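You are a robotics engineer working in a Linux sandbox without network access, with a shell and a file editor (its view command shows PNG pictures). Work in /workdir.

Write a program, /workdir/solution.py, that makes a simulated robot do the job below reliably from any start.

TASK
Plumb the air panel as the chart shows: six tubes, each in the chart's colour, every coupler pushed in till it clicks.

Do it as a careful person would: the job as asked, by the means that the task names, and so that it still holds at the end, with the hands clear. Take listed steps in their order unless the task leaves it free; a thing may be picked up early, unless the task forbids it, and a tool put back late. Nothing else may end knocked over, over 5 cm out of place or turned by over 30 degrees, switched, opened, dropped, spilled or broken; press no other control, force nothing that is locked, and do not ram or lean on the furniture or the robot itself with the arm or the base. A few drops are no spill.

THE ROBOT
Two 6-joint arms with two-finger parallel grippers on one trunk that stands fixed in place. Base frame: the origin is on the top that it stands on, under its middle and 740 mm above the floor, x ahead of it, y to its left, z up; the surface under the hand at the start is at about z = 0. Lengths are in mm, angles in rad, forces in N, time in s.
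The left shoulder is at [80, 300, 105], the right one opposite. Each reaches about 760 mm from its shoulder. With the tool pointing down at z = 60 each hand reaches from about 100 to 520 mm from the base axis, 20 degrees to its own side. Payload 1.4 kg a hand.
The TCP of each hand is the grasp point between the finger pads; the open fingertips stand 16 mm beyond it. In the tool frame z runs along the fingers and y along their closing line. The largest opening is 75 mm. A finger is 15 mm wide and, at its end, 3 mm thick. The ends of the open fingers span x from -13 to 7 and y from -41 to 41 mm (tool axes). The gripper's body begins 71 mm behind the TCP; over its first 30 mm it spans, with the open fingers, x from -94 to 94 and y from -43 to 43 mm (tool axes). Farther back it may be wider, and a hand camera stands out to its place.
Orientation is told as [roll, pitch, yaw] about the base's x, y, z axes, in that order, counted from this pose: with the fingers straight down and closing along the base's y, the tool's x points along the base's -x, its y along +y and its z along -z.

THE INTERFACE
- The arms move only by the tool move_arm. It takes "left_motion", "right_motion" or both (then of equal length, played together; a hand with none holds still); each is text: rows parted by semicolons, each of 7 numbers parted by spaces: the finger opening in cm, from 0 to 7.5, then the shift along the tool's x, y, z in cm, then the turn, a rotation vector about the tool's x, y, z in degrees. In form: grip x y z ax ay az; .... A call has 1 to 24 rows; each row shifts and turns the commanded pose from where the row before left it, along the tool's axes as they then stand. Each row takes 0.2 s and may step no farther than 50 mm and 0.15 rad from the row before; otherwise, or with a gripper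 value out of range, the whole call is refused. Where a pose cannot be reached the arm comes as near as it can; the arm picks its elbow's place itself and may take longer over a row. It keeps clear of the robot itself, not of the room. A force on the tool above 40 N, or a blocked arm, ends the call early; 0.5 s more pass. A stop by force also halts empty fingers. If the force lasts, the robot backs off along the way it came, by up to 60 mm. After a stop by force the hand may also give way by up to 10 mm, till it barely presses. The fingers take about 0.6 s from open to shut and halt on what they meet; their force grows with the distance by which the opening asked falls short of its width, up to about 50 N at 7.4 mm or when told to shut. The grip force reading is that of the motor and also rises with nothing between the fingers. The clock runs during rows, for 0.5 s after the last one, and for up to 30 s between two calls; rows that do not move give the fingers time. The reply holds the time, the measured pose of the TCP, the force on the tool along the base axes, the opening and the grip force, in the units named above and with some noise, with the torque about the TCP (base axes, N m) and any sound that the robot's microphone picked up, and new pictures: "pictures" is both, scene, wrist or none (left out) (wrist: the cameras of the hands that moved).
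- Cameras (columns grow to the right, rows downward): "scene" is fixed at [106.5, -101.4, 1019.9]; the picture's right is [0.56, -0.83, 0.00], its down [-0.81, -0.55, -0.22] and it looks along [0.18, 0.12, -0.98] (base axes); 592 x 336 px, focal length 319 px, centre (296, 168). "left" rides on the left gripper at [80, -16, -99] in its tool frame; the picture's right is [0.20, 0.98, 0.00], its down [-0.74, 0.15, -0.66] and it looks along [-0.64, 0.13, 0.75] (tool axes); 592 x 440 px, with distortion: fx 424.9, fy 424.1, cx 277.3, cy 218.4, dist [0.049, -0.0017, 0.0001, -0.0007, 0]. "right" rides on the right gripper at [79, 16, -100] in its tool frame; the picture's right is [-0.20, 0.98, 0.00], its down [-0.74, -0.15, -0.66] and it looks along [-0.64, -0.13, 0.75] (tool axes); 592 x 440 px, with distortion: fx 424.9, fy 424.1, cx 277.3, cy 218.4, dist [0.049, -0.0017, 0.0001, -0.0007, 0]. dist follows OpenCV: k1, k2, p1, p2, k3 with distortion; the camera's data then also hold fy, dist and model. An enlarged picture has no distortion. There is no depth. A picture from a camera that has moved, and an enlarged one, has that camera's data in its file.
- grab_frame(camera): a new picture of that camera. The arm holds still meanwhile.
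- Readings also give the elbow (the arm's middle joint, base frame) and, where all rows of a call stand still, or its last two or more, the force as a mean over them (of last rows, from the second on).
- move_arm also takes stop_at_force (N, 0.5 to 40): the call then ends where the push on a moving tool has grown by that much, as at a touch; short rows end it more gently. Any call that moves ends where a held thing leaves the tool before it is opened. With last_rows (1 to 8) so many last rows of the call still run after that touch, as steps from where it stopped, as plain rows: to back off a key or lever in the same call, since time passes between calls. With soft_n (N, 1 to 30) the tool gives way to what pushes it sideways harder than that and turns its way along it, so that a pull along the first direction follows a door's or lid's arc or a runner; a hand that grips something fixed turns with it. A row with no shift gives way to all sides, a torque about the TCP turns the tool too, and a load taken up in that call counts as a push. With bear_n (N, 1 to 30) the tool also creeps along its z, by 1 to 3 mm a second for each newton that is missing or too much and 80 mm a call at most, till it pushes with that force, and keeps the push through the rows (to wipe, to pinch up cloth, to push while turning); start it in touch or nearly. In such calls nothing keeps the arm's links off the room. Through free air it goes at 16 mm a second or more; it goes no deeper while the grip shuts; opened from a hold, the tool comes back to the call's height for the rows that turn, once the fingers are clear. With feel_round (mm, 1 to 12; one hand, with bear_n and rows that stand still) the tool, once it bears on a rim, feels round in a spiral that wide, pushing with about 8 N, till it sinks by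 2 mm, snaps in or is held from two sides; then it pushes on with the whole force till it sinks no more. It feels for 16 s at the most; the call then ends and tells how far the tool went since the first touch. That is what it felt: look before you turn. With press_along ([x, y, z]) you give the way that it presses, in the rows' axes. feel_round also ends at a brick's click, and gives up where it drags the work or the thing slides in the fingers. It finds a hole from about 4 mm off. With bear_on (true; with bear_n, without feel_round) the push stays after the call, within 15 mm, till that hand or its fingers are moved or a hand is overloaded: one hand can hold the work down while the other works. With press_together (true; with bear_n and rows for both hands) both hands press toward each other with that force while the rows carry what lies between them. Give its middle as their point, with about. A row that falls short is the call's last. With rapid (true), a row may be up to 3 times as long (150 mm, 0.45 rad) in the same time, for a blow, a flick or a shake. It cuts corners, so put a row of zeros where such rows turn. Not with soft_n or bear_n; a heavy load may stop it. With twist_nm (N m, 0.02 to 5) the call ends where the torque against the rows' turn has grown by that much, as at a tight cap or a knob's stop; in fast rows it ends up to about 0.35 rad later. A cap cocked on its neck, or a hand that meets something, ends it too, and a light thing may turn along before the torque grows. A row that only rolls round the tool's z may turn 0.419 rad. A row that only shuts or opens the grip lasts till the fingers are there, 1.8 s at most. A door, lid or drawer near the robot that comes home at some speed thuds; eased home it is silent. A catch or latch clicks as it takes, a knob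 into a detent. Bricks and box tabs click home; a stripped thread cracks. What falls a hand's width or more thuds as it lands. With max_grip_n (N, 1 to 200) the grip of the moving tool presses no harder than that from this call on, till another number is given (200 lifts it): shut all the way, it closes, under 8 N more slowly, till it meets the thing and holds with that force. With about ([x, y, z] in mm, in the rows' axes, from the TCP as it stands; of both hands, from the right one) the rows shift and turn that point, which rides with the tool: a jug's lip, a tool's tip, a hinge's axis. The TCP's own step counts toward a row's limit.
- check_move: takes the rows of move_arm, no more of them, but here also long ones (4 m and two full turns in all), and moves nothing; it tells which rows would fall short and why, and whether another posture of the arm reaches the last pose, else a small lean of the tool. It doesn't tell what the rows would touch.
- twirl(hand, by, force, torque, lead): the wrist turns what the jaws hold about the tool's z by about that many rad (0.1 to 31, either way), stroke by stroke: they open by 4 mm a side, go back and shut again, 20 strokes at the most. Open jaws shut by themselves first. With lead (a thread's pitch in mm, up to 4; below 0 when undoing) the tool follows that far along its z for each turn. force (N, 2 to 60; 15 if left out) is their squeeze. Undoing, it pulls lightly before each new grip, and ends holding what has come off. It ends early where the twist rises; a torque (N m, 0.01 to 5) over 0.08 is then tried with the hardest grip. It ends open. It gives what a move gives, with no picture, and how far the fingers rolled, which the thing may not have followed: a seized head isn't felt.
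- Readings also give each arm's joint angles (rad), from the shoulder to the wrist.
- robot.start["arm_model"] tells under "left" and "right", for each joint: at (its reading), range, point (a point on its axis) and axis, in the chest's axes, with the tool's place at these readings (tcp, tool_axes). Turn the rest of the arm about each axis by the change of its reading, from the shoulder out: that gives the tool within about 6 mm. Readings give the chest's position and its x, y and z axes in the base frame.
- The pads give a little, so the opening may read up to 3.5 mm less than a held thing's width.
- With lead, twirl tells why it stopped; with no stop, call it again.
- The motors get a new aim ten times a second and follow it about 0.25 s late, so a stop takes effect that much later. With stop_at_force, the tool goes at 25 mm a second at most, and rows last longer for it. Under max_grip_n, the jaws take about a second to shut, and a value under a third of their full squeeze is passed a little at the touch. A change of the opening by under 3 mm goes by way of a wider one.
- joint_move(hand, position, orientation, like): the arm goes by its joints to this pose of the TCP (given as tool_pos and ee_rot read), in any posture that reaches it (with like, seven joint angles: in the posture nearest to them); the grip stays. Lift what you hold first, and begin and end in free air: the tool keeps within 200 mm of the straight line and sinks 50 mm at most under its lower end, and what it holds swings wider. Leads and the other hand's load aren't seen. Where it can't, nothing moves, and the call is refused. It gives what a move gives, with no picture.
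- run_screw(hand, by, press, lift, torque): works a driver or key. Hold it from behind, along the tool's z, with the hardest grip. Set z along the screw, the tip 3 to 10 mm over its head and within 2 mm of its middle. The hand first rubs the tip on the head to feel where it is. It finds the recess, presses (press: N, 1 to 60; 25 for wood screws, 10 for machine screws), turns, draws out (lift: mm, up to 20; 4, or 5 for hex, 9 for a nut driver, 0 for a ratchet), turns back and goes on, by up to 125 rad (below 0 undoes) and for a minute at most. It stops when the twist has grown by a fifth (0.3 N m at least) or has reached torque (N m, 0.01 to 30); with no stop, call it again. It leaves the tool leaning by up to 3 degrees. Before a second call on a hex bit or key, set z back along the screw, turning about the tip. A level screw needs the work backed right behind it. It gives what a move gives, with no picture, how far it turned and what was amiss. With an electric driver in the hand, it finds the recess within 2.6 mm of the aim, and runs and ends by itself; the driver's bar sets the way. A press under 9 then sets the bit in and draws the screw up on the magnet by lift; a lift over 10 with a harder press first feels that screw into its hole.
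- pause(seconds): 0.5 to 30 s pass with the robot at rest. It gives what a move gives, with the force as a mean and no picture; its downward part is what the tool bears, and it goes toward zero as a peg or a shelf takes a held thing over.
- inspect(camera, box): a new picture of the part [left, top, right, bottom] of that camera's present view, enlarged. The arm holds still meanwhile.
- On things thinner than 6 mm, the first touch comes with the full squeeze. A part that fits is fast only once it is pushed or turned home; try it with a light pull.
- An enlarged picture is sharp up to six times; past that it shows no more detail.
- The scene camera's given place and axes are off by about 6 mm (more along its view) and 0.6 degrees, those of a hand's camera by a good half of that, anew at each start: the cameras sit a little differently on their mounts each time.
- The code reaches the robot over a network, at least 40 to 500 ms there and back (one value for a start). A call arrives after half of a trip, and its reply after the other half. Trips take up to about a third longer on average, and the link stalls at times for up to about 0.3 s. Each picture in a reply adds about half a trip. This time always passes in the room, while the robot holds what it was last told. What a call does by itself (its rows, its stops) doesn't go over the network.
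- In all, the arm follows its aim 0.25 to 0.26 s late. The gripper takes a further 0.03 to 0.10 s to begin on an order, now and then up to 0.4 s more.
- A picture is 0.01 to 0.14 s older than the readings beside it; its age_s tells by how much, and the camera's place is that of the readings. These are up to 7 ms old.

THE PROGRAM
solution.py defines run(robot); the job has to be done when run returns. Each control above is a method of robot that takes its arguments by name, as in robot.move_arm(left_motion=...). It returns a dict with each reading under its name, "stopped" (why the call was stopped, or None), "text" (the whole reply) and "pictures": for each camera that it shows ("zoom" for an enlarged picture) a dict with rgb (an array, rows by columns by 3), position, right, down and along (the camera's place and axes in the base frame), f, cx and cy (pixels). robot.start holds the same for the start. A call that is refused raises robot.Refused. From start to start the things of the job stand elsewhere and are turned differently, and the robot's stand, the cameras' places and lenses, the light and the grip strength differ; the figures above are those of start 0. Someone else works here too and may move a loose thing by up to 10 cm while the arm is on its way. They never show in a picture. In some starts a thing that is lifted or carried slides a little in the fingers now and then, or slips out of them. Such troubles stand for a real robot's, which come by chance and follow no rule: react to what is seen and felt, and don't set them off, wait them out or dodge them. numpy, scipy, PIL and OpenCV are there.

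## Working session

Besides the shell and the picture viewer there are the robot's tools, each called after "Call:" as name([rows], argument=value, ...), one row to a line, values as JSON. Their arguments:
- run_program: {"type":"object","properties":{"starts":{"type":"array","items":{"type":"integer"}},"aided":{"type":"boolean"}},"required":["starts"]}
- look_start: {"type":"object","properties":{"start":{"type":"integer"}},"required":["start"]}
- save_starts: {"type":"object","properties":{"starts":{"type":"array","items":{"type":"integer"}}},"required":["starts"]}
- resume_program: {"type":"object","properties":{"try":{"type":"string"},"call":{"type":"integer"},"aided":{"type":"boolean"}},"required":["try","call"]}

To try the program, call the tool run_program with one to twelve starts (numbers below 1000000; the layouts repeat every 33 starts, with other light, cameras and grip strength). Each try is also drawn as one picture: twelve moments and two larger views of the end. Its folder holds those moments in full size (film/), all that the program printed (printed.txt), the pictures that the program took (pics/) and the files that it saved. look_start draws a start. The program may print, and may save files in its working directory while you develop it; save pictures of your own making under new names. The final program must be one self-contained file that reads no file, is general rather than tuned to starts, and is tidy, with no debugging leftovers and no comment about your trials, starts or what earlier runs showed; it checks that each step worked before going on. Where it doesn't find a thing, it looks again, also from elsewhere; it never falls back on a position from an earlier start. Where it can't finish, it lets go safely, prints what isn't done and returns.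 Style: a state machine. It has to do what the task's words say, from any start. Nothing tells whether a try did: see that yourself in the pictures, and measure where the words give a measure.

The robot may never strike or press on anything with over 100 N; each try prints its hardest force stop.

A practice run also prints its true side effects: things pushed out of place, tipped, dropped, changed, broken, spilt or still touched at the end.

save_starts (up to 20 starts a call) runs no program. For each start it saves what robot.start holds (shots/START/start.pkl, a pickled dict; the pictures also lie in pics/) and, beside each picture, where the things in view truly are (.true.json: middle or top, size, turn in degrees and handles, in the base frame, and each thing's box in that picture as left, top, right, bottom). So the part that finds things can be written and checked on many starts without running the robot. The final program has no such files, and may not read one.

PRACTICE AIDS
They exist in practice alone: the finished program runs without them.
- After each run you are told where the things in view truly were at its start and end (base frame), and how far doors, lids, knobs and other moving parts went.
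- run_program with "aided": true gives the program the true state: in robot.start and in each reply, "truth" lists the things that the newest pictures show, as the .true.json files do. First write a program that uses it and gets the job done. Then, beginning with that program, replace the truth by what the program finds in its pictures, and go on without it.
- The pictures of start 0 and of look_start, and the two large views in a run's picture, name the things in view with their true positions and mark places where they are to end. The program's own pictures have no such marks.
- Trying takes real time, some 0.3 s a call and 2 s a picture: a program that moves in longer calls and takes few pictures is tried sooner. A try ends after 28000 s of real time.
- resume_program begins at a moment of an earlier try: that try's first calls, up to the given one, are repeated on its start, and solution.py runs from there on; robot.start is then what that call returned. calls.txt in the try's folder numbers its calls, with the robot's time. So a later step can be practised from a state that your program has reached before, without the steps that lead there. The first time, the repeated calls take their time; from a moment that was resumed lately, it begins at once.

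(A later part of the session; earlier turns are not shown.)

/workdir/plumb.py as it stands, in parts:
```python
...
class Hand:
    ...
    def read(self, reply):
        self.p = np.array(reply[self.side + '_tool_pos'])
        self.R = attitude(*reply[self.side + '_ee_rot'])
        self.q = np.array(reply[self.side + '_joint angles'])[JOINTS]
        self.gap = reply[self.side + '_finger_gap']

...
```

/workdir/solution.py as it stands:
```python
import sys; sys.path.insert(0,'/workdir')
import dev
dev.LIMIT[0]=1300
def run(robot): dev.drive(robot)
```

```bash
cd /workdir && cp plumb.py solution.py && md5sum solution.py && python3 -c "import ast;ast.parse(open('solution.py').read())" && sed -n 420,900p plumb.py
```

```text
c0866cbcabf51c1edc2e144ce4cea561  solution.py
        best.clutter = max(best.clutter, Surroundings(view, best).clutter())
    return best


def find_couplers(view, colour, wanted):
    """The couplers of this colour on the table, where wanted(places) holds. Bodies are thicker than tubes."""
    mask = ((view.paint[..., colour] > 0.5) & (view.hidden < 0.5)).astype(np.uint8)
    width = cv2.distanceTransform(cv2.morphologyEx(mask, cv2.MORPH_CLOSE, np.ones((3, 3))), cv2.DIST_L2, 5)
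    rows, cols = np.nonzero((width >= cv2.dilate(width, np.ones((5, 5)))) & (width > 4))
    P = view.meet(np.c_[cols, rows] + 0.5, 7 * UP, UP)
    radius = width[rows, cols] * ((P - view.pos) @ view.axes[:, 2]) / view.f[0]
    keep = (radius > 5) & (radius < 16) & (np.linalg.norm(P - view.pos, axis=1) < 480) & wanted(P[:, :2])
    found, tried = [], []
    for place in P[keep][np.argsort(-radius[keep]), :2]:
        if all(np.linalg.norm(place - other) > 11 for other in tried):
            coupler = fit_lying(view, colour, place)
            tried.append(place)
            if coupler:
                found.append(coupler)
                tried.append(coupler.place)
    return found


def tube_points(views, grid):
    """For each colour, the points of a grid at which all views show that colour, or another tube that hides it."""
    own = bare = 0
    for view in views:
        uv = view.project(grid)
        painted, seen = sample(cv2.dilate(view.paint, np.ones((7, 7))), uv) > 0.5, view.shows(uv)
        own, bare = own + (painted & seen[..., None]), bare + (seen & ~painted.any(-1))
    return [grid[(count >= 2) & (bare <= count // 5)] for count in np.moveaxis(own, -1, 0)]


def way_along(places, end):
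    """How far places on a tube are from one of its couplers. Gaps count many times, so other tubes seem far away."""
    nodes = np.vstack([end, places])
    steps = np.linalg.norm(nodes[:, None] - nodes, axis=2)
    steps[0] = steps[:, 0] = np.maximum(steps[0] - 35, 1)
    return 35 + dijkstra(steps + steps ** 3 / 600, indices=0)[1:]


def bit_of_tube(clouds, colour, place):
    """The tube at this place as a stand-in for a coupler, or None if it has no clear direction."""
    near = clouds[colour][np.linalg.norm(clouds[colour][:, :2] - place, axis=1) < 18]
    (width, length), axes = np.linalg.eigh(np.cov(near[:, :2].T, bias=True))
    if len(near) < 20 or length < max(3 * width, 60):
        return None
    middle, (dx, dy) = near.mean(0), axes[:, 1] * np.copysign(1, axes[0, 1])
    beside, along = np.abs((np.vstack(clouds) - middle)[:, :2] @ axes).T
    clutter = max(np.sum((along < 18) & (beside < 24)) / len(near) - 1, 0)
    return Coupler(colour, middle[:2], np.arctan2(dy, dx), raised=max(middle[2] - 18, -1), clutter=clutter)


def depth_in_port(views, colour, mouth, facing):
    """How deep a coupler's nipple sits in a port: minus infinity for an empty port, None for a hidden one."""
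    def pose_of(x):
        return mouth + facing @ ([*x, 0] - NIPPLE_TIP), facing

    seated = pose_of([NIPPLE_LENGTH, 0])
    patches = [Patch(view, colour, pose_of([8, 0]), 11, 0.8, stray=1.0) for view in views]
    clear = [g['seen'] - g['covered'] for g in (patch.grades(seated) for patch in patches)]
    if max(clear) < 0.6:
        return None
    patch = patches[np.argmax(clear)]
    x, _ = min((patch.fit(pose_of, [depth, 0], [0.8, 0.8], 6) for depth in (NIPPLE_LENGTH, 4)), key=lambda fit: fit[1])
    g = patch.grades(pose_of(x))
    return x[0] if g['body'] > 0.6 * (1 - g['covered']) and abs(x[1]) < 6 else -np.inf


def distinct(couplers):
    """One sighting for each coupler, the best first."""
    kept = []
    for coupler in sorted(couplers, key=lambda c: -c.score):
        if all(np.linalg.norm(coupler.place - other.place) > 16 for other in kept):
            kept.append(coupler)
    return kept


# ---------------------------------------------------------------- arms

JOINTS = [0, 1, 3, 4, 5, 6]
STIFFNESS = np.array([170, 200, 200, 12.5, 12.5, 12.5])   # of the joints, N m per rad
FINGER_TIP = np.array([0, 0, 16.0])                # tool frame
FINGER_CORNER = np.array([5.0, 0, 15.6])           # the point of the shut fingers that the camera sees as their tip
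GRIP_STATION = -7.0                                # where along the coupler the fingertips take it


@dataclass
class Stop:
    """A stop on a hand's way: its true pose, mm a row on the way there, a push, a new opening, rows of rest."""
    p: np.ndarray = None
    R: np.ndarray = None
    pace: float = 45.0
    force: np.ndarray = None
    opening: float = None
    wait: int = 0


def as_text(rows):
    return '; '.join(' '.join(f'{x:.4f}' for x in row) for row in rows)


class Chain:
    """An arm's kinematics."""
    MASSES = (1.0, 0.8, 0.4, 0.4, 0.6)

    def __init__(self, start, side):
        model, chest = start['arm_model'][side], np.array(start['chest position'])
        self.at = np.array(model['at'])[JOINTS]
        self.range = np.array(model['range'])[JOINTS]
        self.point = np.array(model['point'])[JOINTS] + chest
        self.axis = unit(np.array(model['axis'])[JOINTS])
        self.tcp = np.array(model['tcp']) + chest
        self.tool = Rotation.from_matrix(np.array(model['tool_axes']).T).as_matrix()
        self.cross = np.array([np.cross(np.eye(3), axis) for axis in self.axis])

    def forward(self, q):
        """For each row of joint angles: the TCP, the tool's axes, and each joint's point and axis."""
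        q = np.atleast_2d(q)
        R, shift, points, axes = np.tile(np.eye(3), (len(q), 1, 1)), np.zeros((len(q), 3)), [], []
        for i, K in enumerate(self.cross):
            points.append(R @ self.point[i] + shift)
            axes.append(R @ self.axis[i])
            angle = (q[:, i] - self.at[i])[:, None, None]
            R = R @ (np.eye(3) + np.sin(angle) * K + (1 - np.cos(angle)) * (K @ K))
            shift = points[-1] - R @ self.point[i]
        return R @ self.tcp + shift, R @ self.tool, np.stack(points, 1), np.stack(axes, 1)

    def jacobian(self, q):
        p, R, points, axes = (x[0] for x in self.forward(q))
        return p, R, np.vstack([np.cross(axes, p - points).T, axes.T])

    def inverse(self, p, R, q):
        """The joint angles for a pose, and how far they stay from their limits."""
        for _ in range(60):
            p1, R1, J = self.jacobian(q)
            miss = np.r_[p - p1, 200 * turn_of(R @ R1.T)]
            if np.abs(miss).max() < 0.01:
                return q, np.minimum(q - self.range[:, 0], self.range[:, 1] - q).min()
            J[3:] *= 200
            step = np.linalg.solve(J.T @ J + 4 * np.eye(6), J.T @ miss)
            q = q + step * min(1, 0.4 / np.abs(step).max())
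        return q, -1.0

    def load(self, q):
        """The weight's torque on the three joints that carry it."""
        p, R, points, axes = self.forward(q)
        middles = [(points[:, i] + points[:, i + 1]) / 2 for i in (1, 2, 3)] + [points[:, 5], p + R @ [-44.0, 0, -100]]
        return np.stack([sum(9.81e-3 * mass * (np.cross(UP, middle - points[:, j]) * axes[:, j]).sum(1)
                             for mass, middle in zip(self.MASSES[j - 1:], middles[j - 1:])) for j in (1, 2, 3)], 1)

    def shift(self, q, dq):
        """How the tool's pose changes when the joints turn on by dq."""
        p0, R0, _, _ = self.forward(q)
        p1, R1, _, _ = self.forward(q + dq)
        return p1 - p0, R1 @ R0.transpose(0, 2, 1)


class Hand:
    """One arm's readings, and the errors that lie between them and the truth.

    error holds six joint offsets, the sag of three joints under load, and the camera mount's shift and turn.
    """
    SPREAD = np.r_[np.radians([1, 1, 1, 3, 2, 3, 0.2, 0.2, 0.4]), 3, 3, 3, np.radians([0.3, 0.3, 0.3])]

    def __init__(self, start, side):
        self.side, self.chain = side, Chain(start, side)
        self.error, self.sightings = np.zeros(15), []
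        self.fingers = self.tip_slopes = None
        self.read(start)
        self.aim, self.opening = (self.p, self.R), self.gap
        picture = start['pictures'][side]
        self.mount_pos = self.R.T @ (np.array(picture['position']) - self.p)
        axes = np.c_[picture['right'], picture['down'], picture['along']]
        self.mount_axes = Rotation.from_matrix(self.R.T @ axes).as_matrix()

    def read(self, reply):
        self.p = np.array(reply[self.side + '_tool_pos'])
        self.R = attitude(*reply[self.side + '_ee_rot'])
        self.q = np.array(reply[self.side + '_joint angles'])[JOINTS]
        self.gap = reply[self.side + '_finger_gap']

    def correction(self, q, error, load=None):
        q = np.atleast_2d(q)
        dq = np.tile(error[:6], (len(q), 1))
        dq[:, 1:4] += error[6:9] * (self.chain.load(q) if load is None else load)
        return self.chain.shift(q, dq)

    def pose(self):
        """Where the tool truly is."""
        dp, dR = self.correction(self.q, self.error)
        return self.p + dp[0], dR[0] @ self.R

    def command(self, p, R, force=None):
        """What to command so that the tool truly stands at this pose, pushing with this force: (p, R, margin)."""
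        q, p1, R1 = self.q, p, R
        for _ in range(3):
            q, margin = self.chain.inverse(p1, R1, q)
            dp, dR = self.correction(q, self.error)
            p1, R1 = p - dp[0], dR[0].T @ R
        if force is not None:
            dp, dR = self.chain.shift(q, self.chain.jacobian(q)[2][:3].T @ force / 1000 / STIFFNESS)
            p1, R1 = p1 + dp[0], dR[0] @ R1
        return p1, R1, margin

    def rows(self, way):
        """The rows that lead from the last commanded pose along a way."""
        (p0, R0), rows = self.aim, []
        for stop in way:
            self.opening = self.opening if stop.opening is None else stop.opening
            if stop.p is not None:
                p, R, _ = self.command(stop.p, stop.R, stop.force)
                twist = turn_of(R0.T @ R)
                count = int(np.ceil(max(np.linalg.norm(p - p0) / stop.pace, np.linalg.norm(twist) / 0.14, 1)))
                for _ in range(count):
                    rows.append(np.r_[self.opening / 10, R0.T @ (p - p0) / 10 / count, np.degrees(twist) / count])
                    R0 = R0 @ turn(twist / count)
                p0 = p
            rows += [self.still_row()] * stop.wait
        self.aim = (p0, R0)
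        return rows

    def still_row(self):
        return np.r_[self.opening / 10, np.zeros(6)]

    def mount(self, error):
        return self.mount_pos + error[9:12], turn(error[12:15]) @ self.mount_axes

    def place(self, view):
        """Sets a view's camera where this hand's camera now is."""
        (p, R), (offset, axes) = self.pose(), self.mount(self.error)
        view.pos, view.axes, view.hidden = p + R @ offset, R @ axes, self.fingers
        return view

    def view(self, picture):
        return self.place(View(picture))

    def note(self, matches):
        for port, xy in matches:
            self.sightings.append(np.r_[self.q, self.p, self.R.ravel(), self.chain.load(self.q)[0], port, xy])

    def misfit(self, error, panel):
        """How far the rays to the sighted rings and to the fingertips pass them by, in standard deviations."""
        offset, axes = self.mount(error)
        out = [error / self.SPREAD]
        if self.sightings:
            S = np.array(self.sightings)
            dp, dR = self.correction(S[:, :6], error, S[:, 18:21])
            R = dR @ S[:, 9:18].reshape(-1, 3, 3)
            rings = port_places(panel)[S[:, 21].astype(int)]
            C = np.einsum('ni,nij->nj', rings - S[:, 6:9] - dp - R @ offset, R @ axes)
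            miss = (C[:, :2] - S[:, 22:24] * C[:, 2:]).ravel() / 0.8
            out.append(miss / (1 + miss ** 2 / 9) ** 0.25)
        if self.tip_slopes is not None:
            C = (FINGER_CORNER - offset) @ axes
            out.append((C[:2] - self.tip_slopes * C[2]) / 0.3)
        return np.concatenate(out)


def calibrate(hands, panel):
    """Fits the panel's pose and the hands' errors to all sightings."""
    def residuals(x):
        return np.concatenate([[x[2] / 0.05]] + [h.misfit(e, x[:3]) for h, e in zip(hands, x[3:].reshape(-1, 15))])

    scale = np.concatenate([[5, 5, 0.01]] + [Hand.SPREAD] * len(hands))
    x = least_squares(residuals, np.concatenate([panel] + [h.error for h in hands]), x_scale=scale, max_nfev=20).x
    for hand, error in zip(hands, x[3:].reshape(-1, 15)):
        hand.error = error
    return x[:3]


# ---------------------------------------------------------------- the job

# Poses for the left hand (x, y, z, pitch, yaw); the right hand's are their mirror images.
SURVEY_POSES = ((300, 170, 110, -0.5, -0.35), (365, 190, 85, -0.5, 0.25), (365, 280, 85, -0.45, 0.0),
                (330, 300, 130, -0.35, -0.25))
SPARE_SURVEY_POSES = ((310, 130, 120, -0.45, -0.15), (320, 220, 105, -0.45, -0.5), (350, 130, 90, -0.5, 0.0),
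                      (290, 240, 125, -0.45, 0.0))
LOOKOUTS = ((230, 130, 135, 0.0, -0.35), (220, 200, 135, 0.0, 0.0), (225, 345, 135, 0.0, 0.0))
SPARE_LOOKOUTS = ((300, 390, 130, -0.05, 0.0), (300, 260, 130, -0.05, 0.0), (300, 130, 130, -0.05, -0.2),
                  (300, 125, 130, -0.05, -0.7), (190, 170, 125, 0.1, -0.2), (190, 330, 125, 0.1, 0.2))
PORT_LOOKOUTS = ((-32, 115, 115, -0.3, 0.0), (-32, 255, 115, -0.3, 0.0))     # from the panel's middle
SPARE_PORT_LOOKOUTS = ((-32, 185, 115, -0.3, 0.0), (-45, 120, 115, -0.3, -0.3))
TRAVEL_Z = 85.0         # of the TCP: fingers and a held coupler clear the plugged couplers
WORK_PITCH = -0.47      # leans the gripper back, clear of the panel's top
OPENING = 24.0
# Ways to take a coupler: (pitch, turn against its heading). Shutting jaws bring a slightly turned coupler into line.
WORK_GRIPS = tuple((pitch, slant) for pitch in (WORK_PITCH, -0.6) for slant in (0, 0.4, -0.4))
SHIFT_GRIPS = ((-0.2, 0), (0.05, 0), (-0.3, np.pi), (0.05, np.pi), (0.3, 0), (0.3, np.pi))     # these suit no port
TUG_GRIPS = (SHIFT_GRIPS, WORK_GRIPS[:3])
# Corners of the gripper and its camera in the tool frame.
GRIPPER = np.array([(x, side * y, z) for side in (1, -1) for x, y, z in (
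    (-6, 15, 16), (6, 15, 16), (-29, 24, -21), (-61, 37, -44), (-96, 43, -60), (-94, 43, -101), (94, 43, -71),
    (105, 40, -105))])
SEARCH = ((0, 0), (0, 4.5), (0, -4.5), (4.5, 0), (-4.5, 0), (0, 9))   # sideways and upward offsets at a port
FEED = ((-2, 0), (1, 0), (4, 1), (7, 3), (9, 6), (11, 10), (12, 14))  # steps of (depth, force) into a port
# The nipple's dip in each push. Rocking frees a wedged nipple; leaning back takes the fingers off the panel's edge.
DIPS = (0.0, 0.0, -0.14, 0.12)
MOST_TRIES = 13         # for one port
MOST_MISSES = 3         # tries in a row that get no hold of a coupler, before its tube is tugged
MOST_TUGS = 4           # for one tube
MOST_REFUSALS = 3
MOST_SECONDS = 1200


@dataclass
class Shot:
    """A picture of the survey, with the readings beside it and the rings in it."""
    hand: Hand
    reply: dict
    view: View
    rings: list


def mirrored(pose, side):
    x, y, z, pitch, yaw = pose
    return np.array([x, y * SIGN[side], z], float), attitude(0, pitch, yaw * SIGN[side])


def at_height(p, z):
    return np.r_[p[:2], z]


class Job:
    """The state machine. Each state is a method that returns the next state."""

    def __init__(self, robot):
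        self.robot, self.reply = robot, robot.start
        self.hands = {side: Hand(robot.start, side) for side in SIGN}
        self.panel = None
        self.loose, self.fresh = [], False
        self.plugged, self.reseated = set(), set()
        self.tries, self.misses = np.zeros(12), np.zeros(12)
        self.failed = [[] for _ in PORTS]      # for each port, the berths from which its coupler was missed
        self.tugs, self.refusals = dict.fromkeys(CHART, 0), 0
        self.port = self.target = self.hand = self.grip = None
        self.berth = (0, 0)  # where the hand comes down and goes up again, along and beside the coupler
        self.landing = 0.0   # where along the coupler the fingers open
        self.checked = True  # whether the ports were looked at since the last piece of work
        self.doubt = False   # whether something happened since then that calls for a look at them
        self.held = None     # the held coupler's pose in the tool frame
        self.seat = None     # the offset and dip of the last push
        self.slid = 0.0      # how far it seems to have slid upward since it was taken
        self.retaken = False

    # ---- moving and looking

    def move(self, ways, pictures='none', keep_aim=False):
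        """Leads hands along ways, counted from where they are or, with keep_aim, from their last command.

        Returns what was heard.
        """
        rows = {}
        for hand, way in ways.items():
            if not keep_aim:
                hand.aim = (hand.p, hand.R)
            rows[hand] = hand.rows(way)
        count, heard = max(map(len, rows.values())), ''
        for first in range(0, count, 24):
            motions = {hand.side + '_motion': as_text((own + [hand.still_row()] * count)[first:min(first + 24, count)])
                       for hand, own in rows.items()}
            self.reply = self.robot.move_arm(pictures=pictures, **motions)
            heard += str(self.reply.get('heard', ''))
            self.doubt |= 'pop' in heard
            for hand in self.hands.values():
                hand.read(self.reply)
            if self.reply['stopped'] or 'out of reach' in self.reply['text']:
                for hand in ways:
                    hand.aim = (hand.p, hand.R)
                break
        return heard

    def go(self, *way, **options):
        return self.move({self.hand: way}, **options)

    def picture(self, hand):
        return self.reply['pictures'].get(hand.side) or self.robot.grab_frame(camera=hand.side)['pictures'][hand.side]

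    def settle(self, p, R, within, free_axis):
        """Works the hand to a pose against the joints' friction; along one axis it may stay off. Returns the miss."""
        for count in range(4):
            miss = p - self.hand.pose()[0]
            across = miss - free_axis * (miss @ free_axis)
            if np.linalg.norm(across) < within or count == 3:
                return np.linalg.norm(miss)
            self.go(Stop(p - free_axis * (miss @ free_axis) * (abs(miss @ free_axis) > 6), R))

    @staticmethod
    def way_to(hand, p, R, pace=45.0):
        """A way that rises to the travel height, crosses, and comes down."""
        p0, R0 = hand.pose()
        way = [Stop(at_height(p0, TRAVEL_Z), R0, pace)] if p0[2] < TRAVEL_Z - 15 else []
        if p[2] < TRAVEL_Z - 15:
            way.append(Stop(at_height(p, TRAVEL_Z), R, pace))
        return way + [Stop(p, R, pace)]

    def within_reach(self, hand, p, R):
        """Whether the hand can come down to this pose within its joints' ranges, clear of the table and the panel."""
        x, y, z = ((p + GRIPPER @ R.T - at_height(self.panel, 0)) @ turn(self.panel[2] * UP)).T
        in_panel = (np.abs(y) < 365) & (((x > -3) & (z < 72)) | ((x > 5) & (z < 112)))
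        if z[GRIPPER[:, 2] < 0].min() < 16 or in_panel.any():
            return False
        return all(hand.command(point, R)[2] > 0.06 for point in (at_height(p, TRAVEL_Z), p))

    def can_work_at(self, hand, p, R):
        """Whether a pose is within reach and clear of the robot itself too."""
        if not self.within_reach(hand, p, R):
            return False
        p0, R0, rows = hand.p, hand.R, []
        for point in (at_height(p, TRAVEL_Z), p):
            p1, R1, _ = hand.command(point, R)
            rows.append(np.r_[OPENING / 10, R0.T @ (p1 - p0) / 10, np.degrees(turn_of(R0.T @ R1))])
            p0, R0 = p1, R1
        return 'fall short' not in self.robot.check_move(**{hand.side + '_motion': as_text(rows)})['text']

    def park(self, hands):
        """Takes hands back to their own side."""
        homes = {hand: mirrored(LOOKOUTS[-1], hand.side) for hand in hands}
        ways = {hand: self.way_to(hand, p, R) for hand, (p, R) in homes.items()
                if np.linalg.norm(hand.pose()[0] - p) > 30}
        if ways:
            self.move(ways)

    def look_around(self, pose, origin=np.zeros(3)):
        """Both hands go to a pose with shut fingers and take a picture."""
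        ways = {}
        for hand in self.hands.values():
            p, R = mirrored(pose, hand.side)
            hand.opening, ways[hand] = 0, self.way_to(hand, origin + p, R)
        self.move(ways, pictures='wrist')
        return [(hand, self.picture(hand)) for hand in self.hands.values()]

    def look_at_ports(self):
        """How deep each port's coupler sits, from more places while one is hidden. A whole ring is an empty port."""
        views, depths, facing = [], {}, turn(self.panel[2] * UP)
        for count, pose in enumerate(PORT_LOOKOUTS + SPARE_PORT_LOOKOUTS, 1):
            views += [hand.view(picture) for hand, picture in self.look_around(pose, at_height(self.panel, 0))]
            if count >= len(PORT_LOOKOUTS):
                depths = {port: depth_in_port(views, tube.colour, port_places(self.panel)[port], facing)
                          for tube in CHART for port in tube.ports}
                for view in views:
                    depths.update((port, -np.inf) for port, _ in match_rings(view, find_rings(view), self.panel, 8))
                if None not in depths.values():
                    break
        return depths

    def note_rings(self, shots, match):
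        """Places the shots' cameras by the present errors; the rings named by match become the hands' sightings."""
        for hand in self.hands.values():
            hand.sightings = []
        for shot in shots:
            shot.hand.read(shot.reply)
            shot.hand.place(shot.view)
            shot.hand.note(match(shot))

    def recalibrate(self):
        self.panel = calibrate(list(self.hands.values()), self.panel)

    # ---- keeping track of the couplers

    def on_table(self, places):
        x, y = ((places - self.panel[:2]) @ turn(self.panel[2] * UP)[:2, :2]).T
        return (x < -8) & (x > -330) & (np.abs(y) < 520)

    def open_ports(self, tube):
        return [port for port in tube.ports if port not in self.plugged]

    def is_loose(self, view, coupler):
        """Whether a sighting is of a coupler on the table, and not of a plugged one in the same line of sight."""
        ports = [port for tube in CHART if tube.colour == coupler.colour for port in tube.ports if port in self.plugged]
        plugged = port_places(self.panel)[ports] - [NIPPLE_TIP[0] - NIPPLE_LENGTH, 0, 0]
        misses = np.linalg.norm(np.cross(plugged - view.pos, unit(coupler.pose[0] - view.pos)), axis=1)
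        return self.on_table(coupler.place[None])[0] and np.all(misses > 13)

    def couplers_in(self, views):
        colours = {tube.colour for tube in CHART if self.open_ports(tube)}
        return [c for view in views for colour in colours for c in find_couplers(view, colour, self.on_table)
                if c.score > 0.25 and self.is_loose(view, c)]

    def mismatch(self, tube, ends):
        """How unlikely couplers are to be this tube's loose ends: too few, badly seen, far from its ports, or not
```

```bash
cd /workdir && sed -n 900,1377p plumb.py
```

```text
        """How unlikely couplers are to be this tube's loose ends: too few, badly seen, far from its ports, or not
        side by side as an untouched tube's are."""
        middle = port_places(self.panel)[list(tube.ports), 1].mean()
        cost = 80 * (len(self.open_ports(tube)) - len(ends))
        cost += sum((end.place[1] - middle) ** 2 / 2000 + 60 * (1 - end.score) for end in ends)
        if len(ends) == 2:
            apart, askew = np.linalg.norm(ends[0].place - ends[1].place), wrap(ends[0].heading - ends[1].heading)
            cost += min(2 * abs(apart - 63) + 60 * abs(askew), 25)
        return cost

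    def take_stock(self, sightings):
        """Gives each loose coupler its tube, and tells whether all were seen well."""
        self.loose, self.fresh = [], True
        for colour in range(3):
            tubes = [tube for tube in CHART if tube.colour == colour]
            found = distinct([c for c in sightings if c.colour == colour])[:6]
            choices = [[ends for count in range(len(self.open_ports(tube)) + 1) for ends in combinations(found, count)]
                       for tube in tubes]
            shares = [share for share in product(*choices) if not set(share[0]) & set(share[1])]
            for tube, ends in zip(tubes, min(shares, key=lambda share: sum(map(self.mismatch, tubes, share)))):
                for end in ends:
                    end.tube = tube
                    self.loose.append(end)
        return sum(c.score > 0.55 for c in self.loose) + len(self.plugged) == 12

    def ends_of(self, tube):
        """A tube's loose couplers, from left to right as seen along them."""
        ends = [c for c in self.loose if c.tube == tube]
        left = sum((c.pose[1][:2, 1] for c in ends), np.array([0, 0.5]))
        return sorted(ends, key=lambda c: -c.place @ left)

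    def lie_under(self, port):
        """The loose couplers that a coupler in this port would stand over."""
        x, y, _ = port_places(self.panel)[port]
        return [c for c in self.loose if c.place[0] > x - 62 and abs(c.place[1] - y) < 22]

    def would_bury(self, tube):
        """The other tubes' couplers that lie free now, but where this tube's finished loop will rest on the table."""
        left, right = port_places(self.panel)[list(tube.ports), 1]
        return [c for c in self.loose if c.tube != tube and c.clutter < 0.1
                and 125 < self.panel[0] - c.place[0] < 180 and right + 10 < c.place[1] < left - 10]

    def tube_height(self, colour, places):
        """How high a tube of this colour would be at these places: plugged ones hang from their ports."""
        z = np.full(len(places), 9.0)
        for tube in CHART:
            if tube.colour == colour and len(self.open_ports(tube)) < 2:
                left, right = port_places(self.panel)[list(tube.ports), 1]
                under = (places[:, 1] < left + 40) & (places[:, 1] > right - 40)
                z[under] = np.interp(self.panel[0] - places[under, 0], [40, 90, 160], [PORT_Z, 32, 9])
        return z

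    def free_bits(self, coupler, anchors):
        """Looks for bits of a coupler's tube: first those that lie free, near it and far from a plugged end."""
        views = [hand.view(picture) for pose in LOOKOUTS + SPARE_LOOKOUTS for hand, picture in self.look_around(pose)]
        face, y = self.panel[0], coupler.place[1]
        clouds = tube_points(views, np.stack(np.mgrid[face - 240:face - 45:3, y - 230:y + 230:3, 3:46:3], -1))
        places = clouds[coupler.colour][:, :2]
        places = places[np.unique(places // 7, axis=0, return_index=True)[1]]
        way = way_along(places, coupler.place)
        costs = way / (200 if coupler.score else 2000) + (way < 40)
        for anchor in anchors:
            costs += np.maximum(260 - way_along(places, anchor), 0) / 150
        bits = {bit_of_tube(clouds, coupler.colour, place): cost for place, cost in zip(places, costs) if cost < 3}
        return sorted(filter(None, bits), key=lambda bit: bits[bit] + 2 * bit.clutter)

    def take_on(self, port, coupler):
        """Sets the next piece of work."""
        self.port, self.target, self.berth, self.landing, self.slid = port, coupler, (0, 0), 0.0, 0.0
        self.fresh = self.checked = self.retaken = False
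        self.tries[port] += 1
        self.misses[port] += 1

    def pick_grip(self, choices=(WORK_GRIPS[:3], WORK_GRIPS[3:], SHIFT_GRIPS)):
        """Sets the best hand and grip for the chosen coupler, and tells whether there is any."""
        hands = sorted(self.hands.values(), key=lambda hand: hand.side != self.target.tube.side)
        for grips in choices:
            for hand, other in (hands, hands[::-1]):
                for grip in grips:
                    if self.within_reach(hand, *self.grip_pose(grip)):
                        self.park([other])
                        if self.can_work_at(hand, *self.grip_pose(grip)):
                            self.hand, self.grip = hand, grip
                            return True
        return False

    def pick_berth(self, view):
        """Sets where the fingers come down, and where they open."""
        around = Surroundings(view, self.target, self.tube_height)
        berths = (berth for berth in around.berths(self.panel[0], self.failed[self.port])[:6]
                  if not any(berth) or self.can_work_at(self.hand, *self.grip_pose(self.grip, berth)))
        self.berth = next(berths, (0, 0))
        self.landing = around.landing(self.berth)

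    def hover(self, aside):
        """Looks at the chosen coupler from close by: the view and what may be that coupler."""
        hand, target, (p, R) = self.hand, self.target, self.grip_pose(self.grip)
        p = at_height(p + turn((target.heading + self.grip[1]) * UP) @ [60 * self.grip[0], aside, 0], TRAVEL_Z - 6)
        if aside and not self.can_work_at(hand, p, R):
            return None, []
        self.go(*self.way_to(hand, p, R), pictures='wrist')
        view = hand.view(self.picture(hand))
        others = [c.place for c in self.loose if c.colour == target.colour and c is not target]

        def wanted(places):
            keep = self.on_table(places) & (np.linalg.norm(places - target.place, axis=1) < 90)
            return keep & np.all([np.linalg.norm(places - other, axis=1) > 14 for other in others], 0)

        found = find_couplers(view, target.colour, wanted)
        found.append(fit_lying(view, target.colour, target.place, [target.heading]))
        return view, [c for c in found if c and wanted(c.place[None])[0] and self.is_loose(view, c)]

    def close_in(self):
        """Comes down at the berth with shut fingers, so that no tube gets between them, pushes its way over the
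        target, opens, goes down and shuts. After a miss it tries another height."""
        p, R = self.grip_pose(self.grip)
        berth, landing = self.grip_pose(self.grip, self.berth)[0], self.grip_pose(self.grip, (self.landing, 0))[0]
        over = (16, 21)[len(self.failed[self.port]) % 2] * UP
        sweep = [Stop(landing + over, R, 12)] if any(self.berth) else []
        self.go(Stop(berth + over - 30 * R[:, 2], R), Stop(berth + over, R, 20), *sweep)
        if self.settle(landing + over, R, 2.0, UP) > 8:
            return
        slide = [Stop(landing + 3 * UP, R, 10), Stop(p + 3 * UP, R, 12)] if self.landing else []
        slant = abs(np.sin(self.grip[1]))
        self.go(Stop(opening=OPENING + 20 * slant, wait=1), *slide, Stop(p, R, 10, wait=1), Stop(opening=0, wait=2))

    # ---- the held coupler

    def holds(self):
        return 11 < self.hand.gap < 15

    def grip_pose(self, grip, offset=(0, 0)):
        """The tool's pose that takes the chosen coupler, shifted along and beside it."""
        middle, axes = self.target.pose
        R = axes @ attitude(0, *grip)
        tips = middle + axes @ [GRIP_STATION, 0, -3.5] + turn(self.target.heading * UP) @ [*offset, 0]
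        return tips - R @ FINGER_TIP, R

    def tool_pose(self, middle, axes):
        """The tool's pose that gives the held coupler this pose."""
        R = axes @ self.held[1].T
        return middle - R @ self.held[0], R

    def at_port(self, depth, offset=(0, 0), dip=0.0):
        """The tool's pose that puts the nipple's tip this deep into the port."""
        facing = turn(self.panel[2] * UP)
        axes = facing @ turn([0, dip, 0])
        return self.tool_pose(port_places(self.panel)[self.port] + facing @ [depth, *offset] - axes @ NIPPLE_TIP, axes)

    def tip_at_port(self):
        """The nipple's tip from the port's mouth: inward, sideways, upward."""
        p, R = self.hand.pose()
        tip = p + R @ (self.held[0] + self.held[1] @ NIPPLE_TIP)
        return (tip - port_places(self.panel)[self.port]) @ turn(self.panel[2] * UP)

    def slide_seen(self, view):
        """How far above its expected place the body's front edge shows between the fingers, against the panel."""
        p, R = self.hand.pose()
        rises = np.arange(-16, 9, 0.5)
        edge = np.array([[(10, y * SIGN[self.hand.side], 7 + rise) for rise in rises] for y in (0.5, 2, 3.5)])
        body = sample(view.paint, view.project(p + (self.held[0] + edge @ self.held[1].T) @ R.T)).sum(2).mean(0)
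        step = np.convolve(body, np.r_[-np.ones(6) / 6, 0, np.ones(8) / 8], 'valid')
        return rises[8 + step.argmax()] if step.max() > 0.35 else 0.0

    def pressing(self, depth, force, offset, dip):
        """The stop that presses the coupler along the port's axis with this force at this depth."""
        return Stop(*self.at_port(depth, offset, dip), 14, turn(self.panel[2] * UP) @ [force, 0, -0.2 * force])

    def push(self, offset, steps, dip):
        """Presses the coupler in by (depth, force) steps; returns what was heard."""
        return self.go(*[self.pressing(depth, force, offset, dip) for depth, force in steps], keep_aim=True)

    def push_height(self):
        """How far above the TCP the push is borne: below it at the nipple, well above it at the panel's upper edge."""
        force, torque = (self.reply[self.hand.side + name] for name in ('_wrist_force', '_torque'))
        return 1000 * torque[1] / min(force[0], -10)

    def shake_off(self):
        """Makes sure that the hand is up and its shut fingers are empty; a caught tube drops as they rise open."""
        hand = self.hand
        for z in (125, 160, 195):
            p, R = hand.pose()
            if hand.gap < 2 and p[2] > TRAVEL_Z - 10:
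                return
            upright = turn(turn_of(attitude(0, -0.2, 0) @ R.T) / 3) @ R
            reach = at_height(p - hand.chain.point[0], 0)
            outward = unit(reach) * max(240 - np.linalg.norm(reach), 0)     # close to its shoulder the arm cannot rise
            self.go(Stop(p + outward / 6 + 3 * UP, R, opening=45, wait=1), Stop(at_height(p + outward, z), upright, 15),
                    Stop(opening=0, wait=1))

    # ---- states

    def survey(self):
        """Finds the panel, and by its rings the errors of both arms and cameras."""
        hands, shots, guesses = self.hands.values(), [], []
        for count, pose in enumerate(SURVEY_POSES + LOOKOUTS + SPARE_SURVEY_POSES, 1):
            shift = self.panel[1] if guesses and pose not in LOOKOUTS else 0
            for hand, picture in self.look_around(pose, np.array([0, shift, 0])):
                view = hand.view(picture)
                rings = find_rings(view)
                shots.append(Shot(hand, self.reply, view, rings))
                named, guess = name_rings(view, rings)
                if named:
                    guesses.append(guess)
                    self.panel = np.median(guesses, axis=0)
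            self.note_rings(shots, lambda shot: name_rings(shot.view, shot.rings, self.panel)[0])
            if count >= len(SURVEY_POSES + LOOKOUTS) and all(len(hand.sightings) >= 12 for hand in hands):
                break
        if any(len(hand.sightings) < 6 for hand in hands):
            print('The panel was not found.')
            return self.finish
        for hand in hands:
            views = [shot.view for shot in shots if shot.hand is hand]
            hand.fingers, tip = find_fingers(views)
            hand.tip_slopes = views[0].slopes(tip)
        self.recalibrate()
        self.note_rings(shots, lambda shot: match_rings(shot.view, shot.rings, self.panel, 15))
        self.recalibrate()
        self.note_rings(shots, lambda shot: match_rings(shot.view, shot.rings, self.panel, 8))
        complete = self.take_stock(self.couplers_in(shot.view for shot in shots[2 * len(SURVEY_POSES):]))
        return self.choose if complete else self.scan

    def scan(self):
        """Looks the table over for the loose couplers, from more places while some are missing."""
        sightings = []
        for count, pose in enumerate(LOOKOUTS + SPARE_LOOKOUTS, 1):
            sightings += self.couplers_in(hand.view(picture) for hand, picture in self.look_around(pose))
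            if count >= len(LOOKOUTS) and self.take_stock(sightings):
                break
        return self.choose

    def check_ports(self):
        """Looks at the panel from above. An empty port is open again; a coupler that is not home is taken anew."""
        depths, facing = self.look_at_ports(), turn(self.panel[2] * UP)
        least = SEATED_DEPTH if self.doubt else LOOSE_DEPTH
        self.checked, self.doubt, hanging = True, False, []
        for tube in CHART:
            for port, mouth in zip(tube.ports, port_places(self.panel)[list(tube.ports)]):
                depth = depths[port]
                if depth is not None and depth < (0 if port in self.reseated else least):
                    self.plugged.discard(port)
                if depth is not None and depth > -2 and port not in self.plugged and self.tries[port] < MOST_TRIES:
                    place = mouth + facing @ ([depth, 0, 0] - NIPPLE_TIP)
                    hanging.append((port, Coupler(tube.colour, place[:2], self.panel[2], raised=PORT_Z - 8, tube=tube)))
        if not hanging:
            return self.scan if len(self.plugged) < 12 else self.finish
        self.take_on(*hanging[0])
        self.reseated.add(self.port)
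        self.hand, self.grip = self.hands[self.target.tube.side], WORK_GRIPS[0]
        self.park([other for other in self.hands.values() if other is not self.hand])
        p, R = self.grip_pose(self.grip)
        self.go(*self.way_to(self.hand, at_height(p, TRAVEL_Z + 10), R))
        return self.grasp

    def choose(self):
        """Picks the next coupler and its port. A begun tube comes first, then the inner ones, so that finished loops
        cover few loose couplers; an outermost tube goes ahead of one that would bury its couplers."""
        if self.reply['time'] > MOST_SECONDS:
            return self.finish
        if self.doubt:
            return self.check_ports
        options = []
        for tube in CHART:
            ports, ends = self.open_ports(tube), self.ends_of(tube)
            ys = port_places(self.panel)[ports, 1]
            if len(ends) < len(ports):
                ports = [ports[np.abs(ys - end.place[1]).argmin()] for end in ends]
            for i, (coupler, port) in enumerate(zip(ends, ports)):
                cost = 8 * len(ys) + 7 * tube.layer + 3 * self.tries[port] + 4 * (coupler.score < 0.5)
                cost += 20 * max(max(end.clutter for end in ends) - 0.08, 0)
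                cost += 30 * any(other is not coupler for other in self.lie_under(port))
                cost += 16 * (len(ys) == 2 and any(other.tube.layer == OUTERMOST for other in self.would_bury(tube)))
                if len(ends) == 2:      # the first end should draw the loop open, not taut, nor shove the other ahead
                    x, y = ends[1 - i].place
                    cost += abs((ys[i] - y) * (1 - 2 * i) - 180) / 300 + max(x - coupler.place[0] - 35, 0) / 20
                if self.tries[port] < MOST_TRIES:
                    options.append((cost, port, coupler))
        if options:
            self.take_on(*min(options, key=lambda option: option[0])[1:])
            return self.tug if self.misses[self.port] > MOST_MISSES else self.approach
        if not (self.checked and self.fresh):
            return self.check_ports
        for tube in CHART:
            for port in self.open_ports(tube):
                if self.tries[port] < MOST_TRIES and self.tugs[tube] < MOST_TUGS:
                    middle = port_places(self.panel)[list(tube.ports), :2].mean(0)
                    self.take_on(port, Coupler(tube.colour, middle, 0.0, tube=tube))
                    return self.tug
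        return self.finish

    def tug(self):
        """Draws a coupler that cannot be found or taken out of its place, by the nearest free bit of its tube."""
        coupler, tube = self.target, self.target.tube
        self.misses[self.port] = 0
        self.tugs[tube] += 1
        if self.tugs[tube] > MOST_TUGS:
            return self.choose
        anchors = [port_places(self.panel)[port, :2] - [20, 0] for port in tube.ports if port in self.plugged]
        spots = 70 * np.array([turn(angle * UP)[:2, 0] for angle in np.linspace(0, 2 * np.pi, 24, endpoint=False)])

        def merit(spot):
            taut = sum(max(np.linalg.norm(spot - anchor) - max(np.linalg.norm(self.target.place - anchor), 160), 0)
                       for anchor in anchors)
            return np.linalg.norm(spot - coupler.place) - abs(self.panel[0] - 180 - spot[0]) / 2 - 2 * taut

        for self.target in self.free_bits(coupler, anchors)[:10]:
            self.target.tube = tube
            if self.pick_grip(TUG_GRIPS):
                p, R = self.grip_pose(self.grip)
                pull = np.r_[max(self.target.place + spots, key=merit) - self.target.place, 8]
                self.go(*self.way_to(self.hand, at_height(p, TRAVEL_Z), R), Stop(p + 45 * UP, R, opening=34, wait=1),
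                        Stop(p, R, 12, wait=1), Stop(opening=0, wait=2))
                if 1.5 < self.hand.gap < 8:
                    self.go(Stop(p + 8 * UP, R), Stop(p + pull, R, 15))
                return self.let_go
        return self.scan

    def approach(self):
        """Looks at the coupler again, from the sides if something hides it, until it lies where it is expected."""
        target = self.target
        if not self.pick_grip():
            return self.tug
        for _ in range(4):
            hand = self.hand
            view, found = self.hover(0)
            for aside in (45, -45):
                if all(c.score < 0.6 for c in found):
                    found += self.hover(aside * SIGN[hand.side])[1]
            if not found:
                break
            seen = max(found, key=lambda c: c.score - np.linalg.norm(c.place - target.place) / 100
                       - abs(wrap(c.heading - target.heading)) / 10)
            shifted = np.linalg.norm(seen.place - target.place) > 15
            turned = abs(wrap(seen.heading - target.heading)) > 0.3
            target.place, target.heading, target.dip = seen.place, seen.heading, seen.dip * (seen.score > 0.55)
            if shifted and len(self.open_ports(target.tube)) == 2:
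                self.tries[self.port] -= 0.9 * (seen.score > 0.7)       # the tube was moved: that is no failed try
                break
            if not self.pick_grip():
                return self.tug
            if not shifted and not turned and hand is self.hand:
                self.pick_berth(view)
                buried = seen.clutter * abs(self.landing) > 4.5     # the fingers would have to plough through to it
                return self.tug if buried and self.tugs[target.tube] < MOST_TUGS / 2 else self.grasp
        return self.scan

    def grasp(self):
        """Takes the coupler and draws it out to the berth."""
        hand, (p, R), (middle, _) = self.hand, self.grip_pose(self.grip), self.target.pose
        self.close_in()
        self.loose = [c for c in self.loose if c is not self.target]
        if not self.holds():
            self.failed[self.port].append(self.berth)
            return self.let_go
        self.misses[self.port] = 0
        (p1, R1), flip = hand.pose(), np.pi * round(self.grip[1] / np.pi)
        self.held = (R1.T @ (middle - p1) * [1, 0, 1], attitude(0, self.grip[0], flip).T)
        if middle[2] > PORT_Z / 2:
            return self.insert
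        if any(self.berth):
            self.go(Stop(p + 5 * UP, R), Stop(self.grip_pose(self.grip, self.berth)[0] + 7 * UP, R, 14))
        return self.carry if self.grip in WORK_GRIPS and self.within_reach(hand, *self.at_port(-15)) else self.lay_down

    def carry(self):
        """Takes the coupler over the other tubes to its port and looks at both."""
        hand = self.hand
        self.go(*self.way_to(hand, *self.at_port(-33), 32), pictures='wrist')
        if not self.holds():
            return self.let_go
        if np.linalg.norm(self.tip_at_port() - [-33, 0, 0]) > 20:
            return self.lay_down
        view = hand.view(self.picture(hand))
        self.slid = self.slide_seen(view)
        hand.note(match_rings(view, find_rings(view), self.panel, 8))
        self.recalibrate()
        return self.insert

    def insert(self):
        """Feeds the nipple into the port, searching round if it meets the face; presses and rocks it till it clicks."""
        jams = 0
        for offset in [(0, -self.slid)] * int(abs(self.slid) > 2.5) + list(SEARCH):
            self.go(Stop(*self.at_port(-7, offset), 15))
            self.settle(*self.at_port(-7, offset), 1.5, np.array([1.0, 0, 0]))
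            steps, on_edge = FEED, False
            for dip in DIPS:
                heard, self.seat = self.push(offset, steps, dip), (offset, dip)
                if not self.holds():
                    self.doubt = True
                    return self.let_go
                if 'snap' in heard:
                    return self.release
                depth = self.tip_at_port()[0]
                if self.reply['stopped'] or not 7 < depth < 26:     # on the face, or the nipple is not where expected
                    break
                if on_edge and dip < 0 and self.push_height() < 8 and not self.retaken:
                    return self.retake
                on_edge |= self.push_height() > 16
                steps = [(np.clip(depth, NIPPLE_LENGTH, 20), force) for force in (12, 19)]
            jams += self.tip_at_port()[0] > 11
            self.go(Stop(*self.at_port(8, offset), 10), Stop(*self.at_port(-10, offset), 10), keep_aim=True)
            if jams == 2:
                break
        return self.lay_down

    def retake(self):
        """Lets a coupler that is wedged half in right itself in the port, and takes it again, leaning farther back."""
        light = self.pressing(NIPPLE_LENGTH, 4, *self.seat)
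        self.go(light, Stop(wait=1), Stop(opening=19, wait=1), Stop(light.p - [8, 0, 0], light.R, 10),
                Stop(opening=0, wait=2), keep_aim=True)
        if not self.holds():
            self.doubt = True
            return self.let_go
        (p, R), facing = self.hand.pose(), turn(self.panel[2] * UP)
        middle = port_places(self.panel)[self.port] + facing @ ([7, 0, 0] - NIPPLE_TIP)
        self.held, self.slid, self.retaken = (R.T @ (middle - p) * [1, 0, 1], R.T @ facing), 0.0, True
        return self.insert

    def release(self):
        """Presses the latched coupler right home, eases the push off, opens and rises clear."""
        firm, light = (self.pressing(NIPPLE_LENGTH, force, *self.seat) for force in (19, 4))
        clear = Stop(at_height(light.p - [8, 0, 0], TRAVEL_Z + 10), light.R, 20)
        self.go(firm, Stop(wait=2), light, Stop(wait=1), Stop(opening=OPENING, wait=1), clear, Stop(opening=0, wait=1),
                keep_aim=True)
        self.plugged.add(self.port)
        self.shake_off()
        return self.choose

    def lay_down(self):
        """Lays the held coupler before its port, turned toward it as far as the arm allows, to be taken anew."""
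        hand, port = self.hand, port_places(self.panel)[self.port]
        spots = [port[:2] + (x, y) for x in (-115, -140) for y in (0, -30, 30)]
        spots.sort(key=lambda spot: -min([np.linalg.norm(spot - c.place) for c in self.loose] + [50]))
        axis = hand.pose()[1] @ self.held[1][:, 0]
        for share in (0, 0.25, 0.5, 0.75, 1):
            for spot in [*spots[:3], np.minimum(self.target.place, [port[0] - 90, np.inf])]:
                middle, axes = lying(*spot, share * np.arctan2(axis[1], axis[0]))
                p, R = self.tool_pose(middle + UP, axes)
                if self.can_work_at(hand, p, R):
                    self.go(*self.way_to(hand, p + 12 * UP, R, 30), Stop(p, R, 8))
                    return self.let_go
        return self.let_go

    def let_go(self):
        """Opens the fingers and rises clear."""
        hand = self.hand
        p, R = hand.pose()
        self.go(Stop(p + UP, R, opening=max(OPENING, hand.gap + 8), wait=2),
                Stop(at_height(p, max(p[2], TRAVEL_Z + 10)), R, 20), Stop(opening=0, wait=1))
        self.shake_off()
        return self.check_ports if self.doubt else self.scan

    def finish(self):
        """Takes the hands back."""
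        self.park(self.hands.values())
        return self.report

    def report(self):
        """Tells what is not done."""
        for tube in CHART:
            for port in self.open_ports(tube):
                print(f'Not done: the {COLOURS[tube.colour]} tube is not plugged into {PORTS[port]}.')

    def refused(self):
        """After a refused call: lets go and looks anew, or gives up if that keeps happening."""
        self.refusals += 1
        if self.refusals > MOST_REFUSALS:
            return self.report
        return self.let_go if self.hand else self.finish


def run(robot):
    job = Job(robot)
    state = job.survey
    while state:
        try:
            state = state()
        except robot.Refused:
            state = job.refused
```

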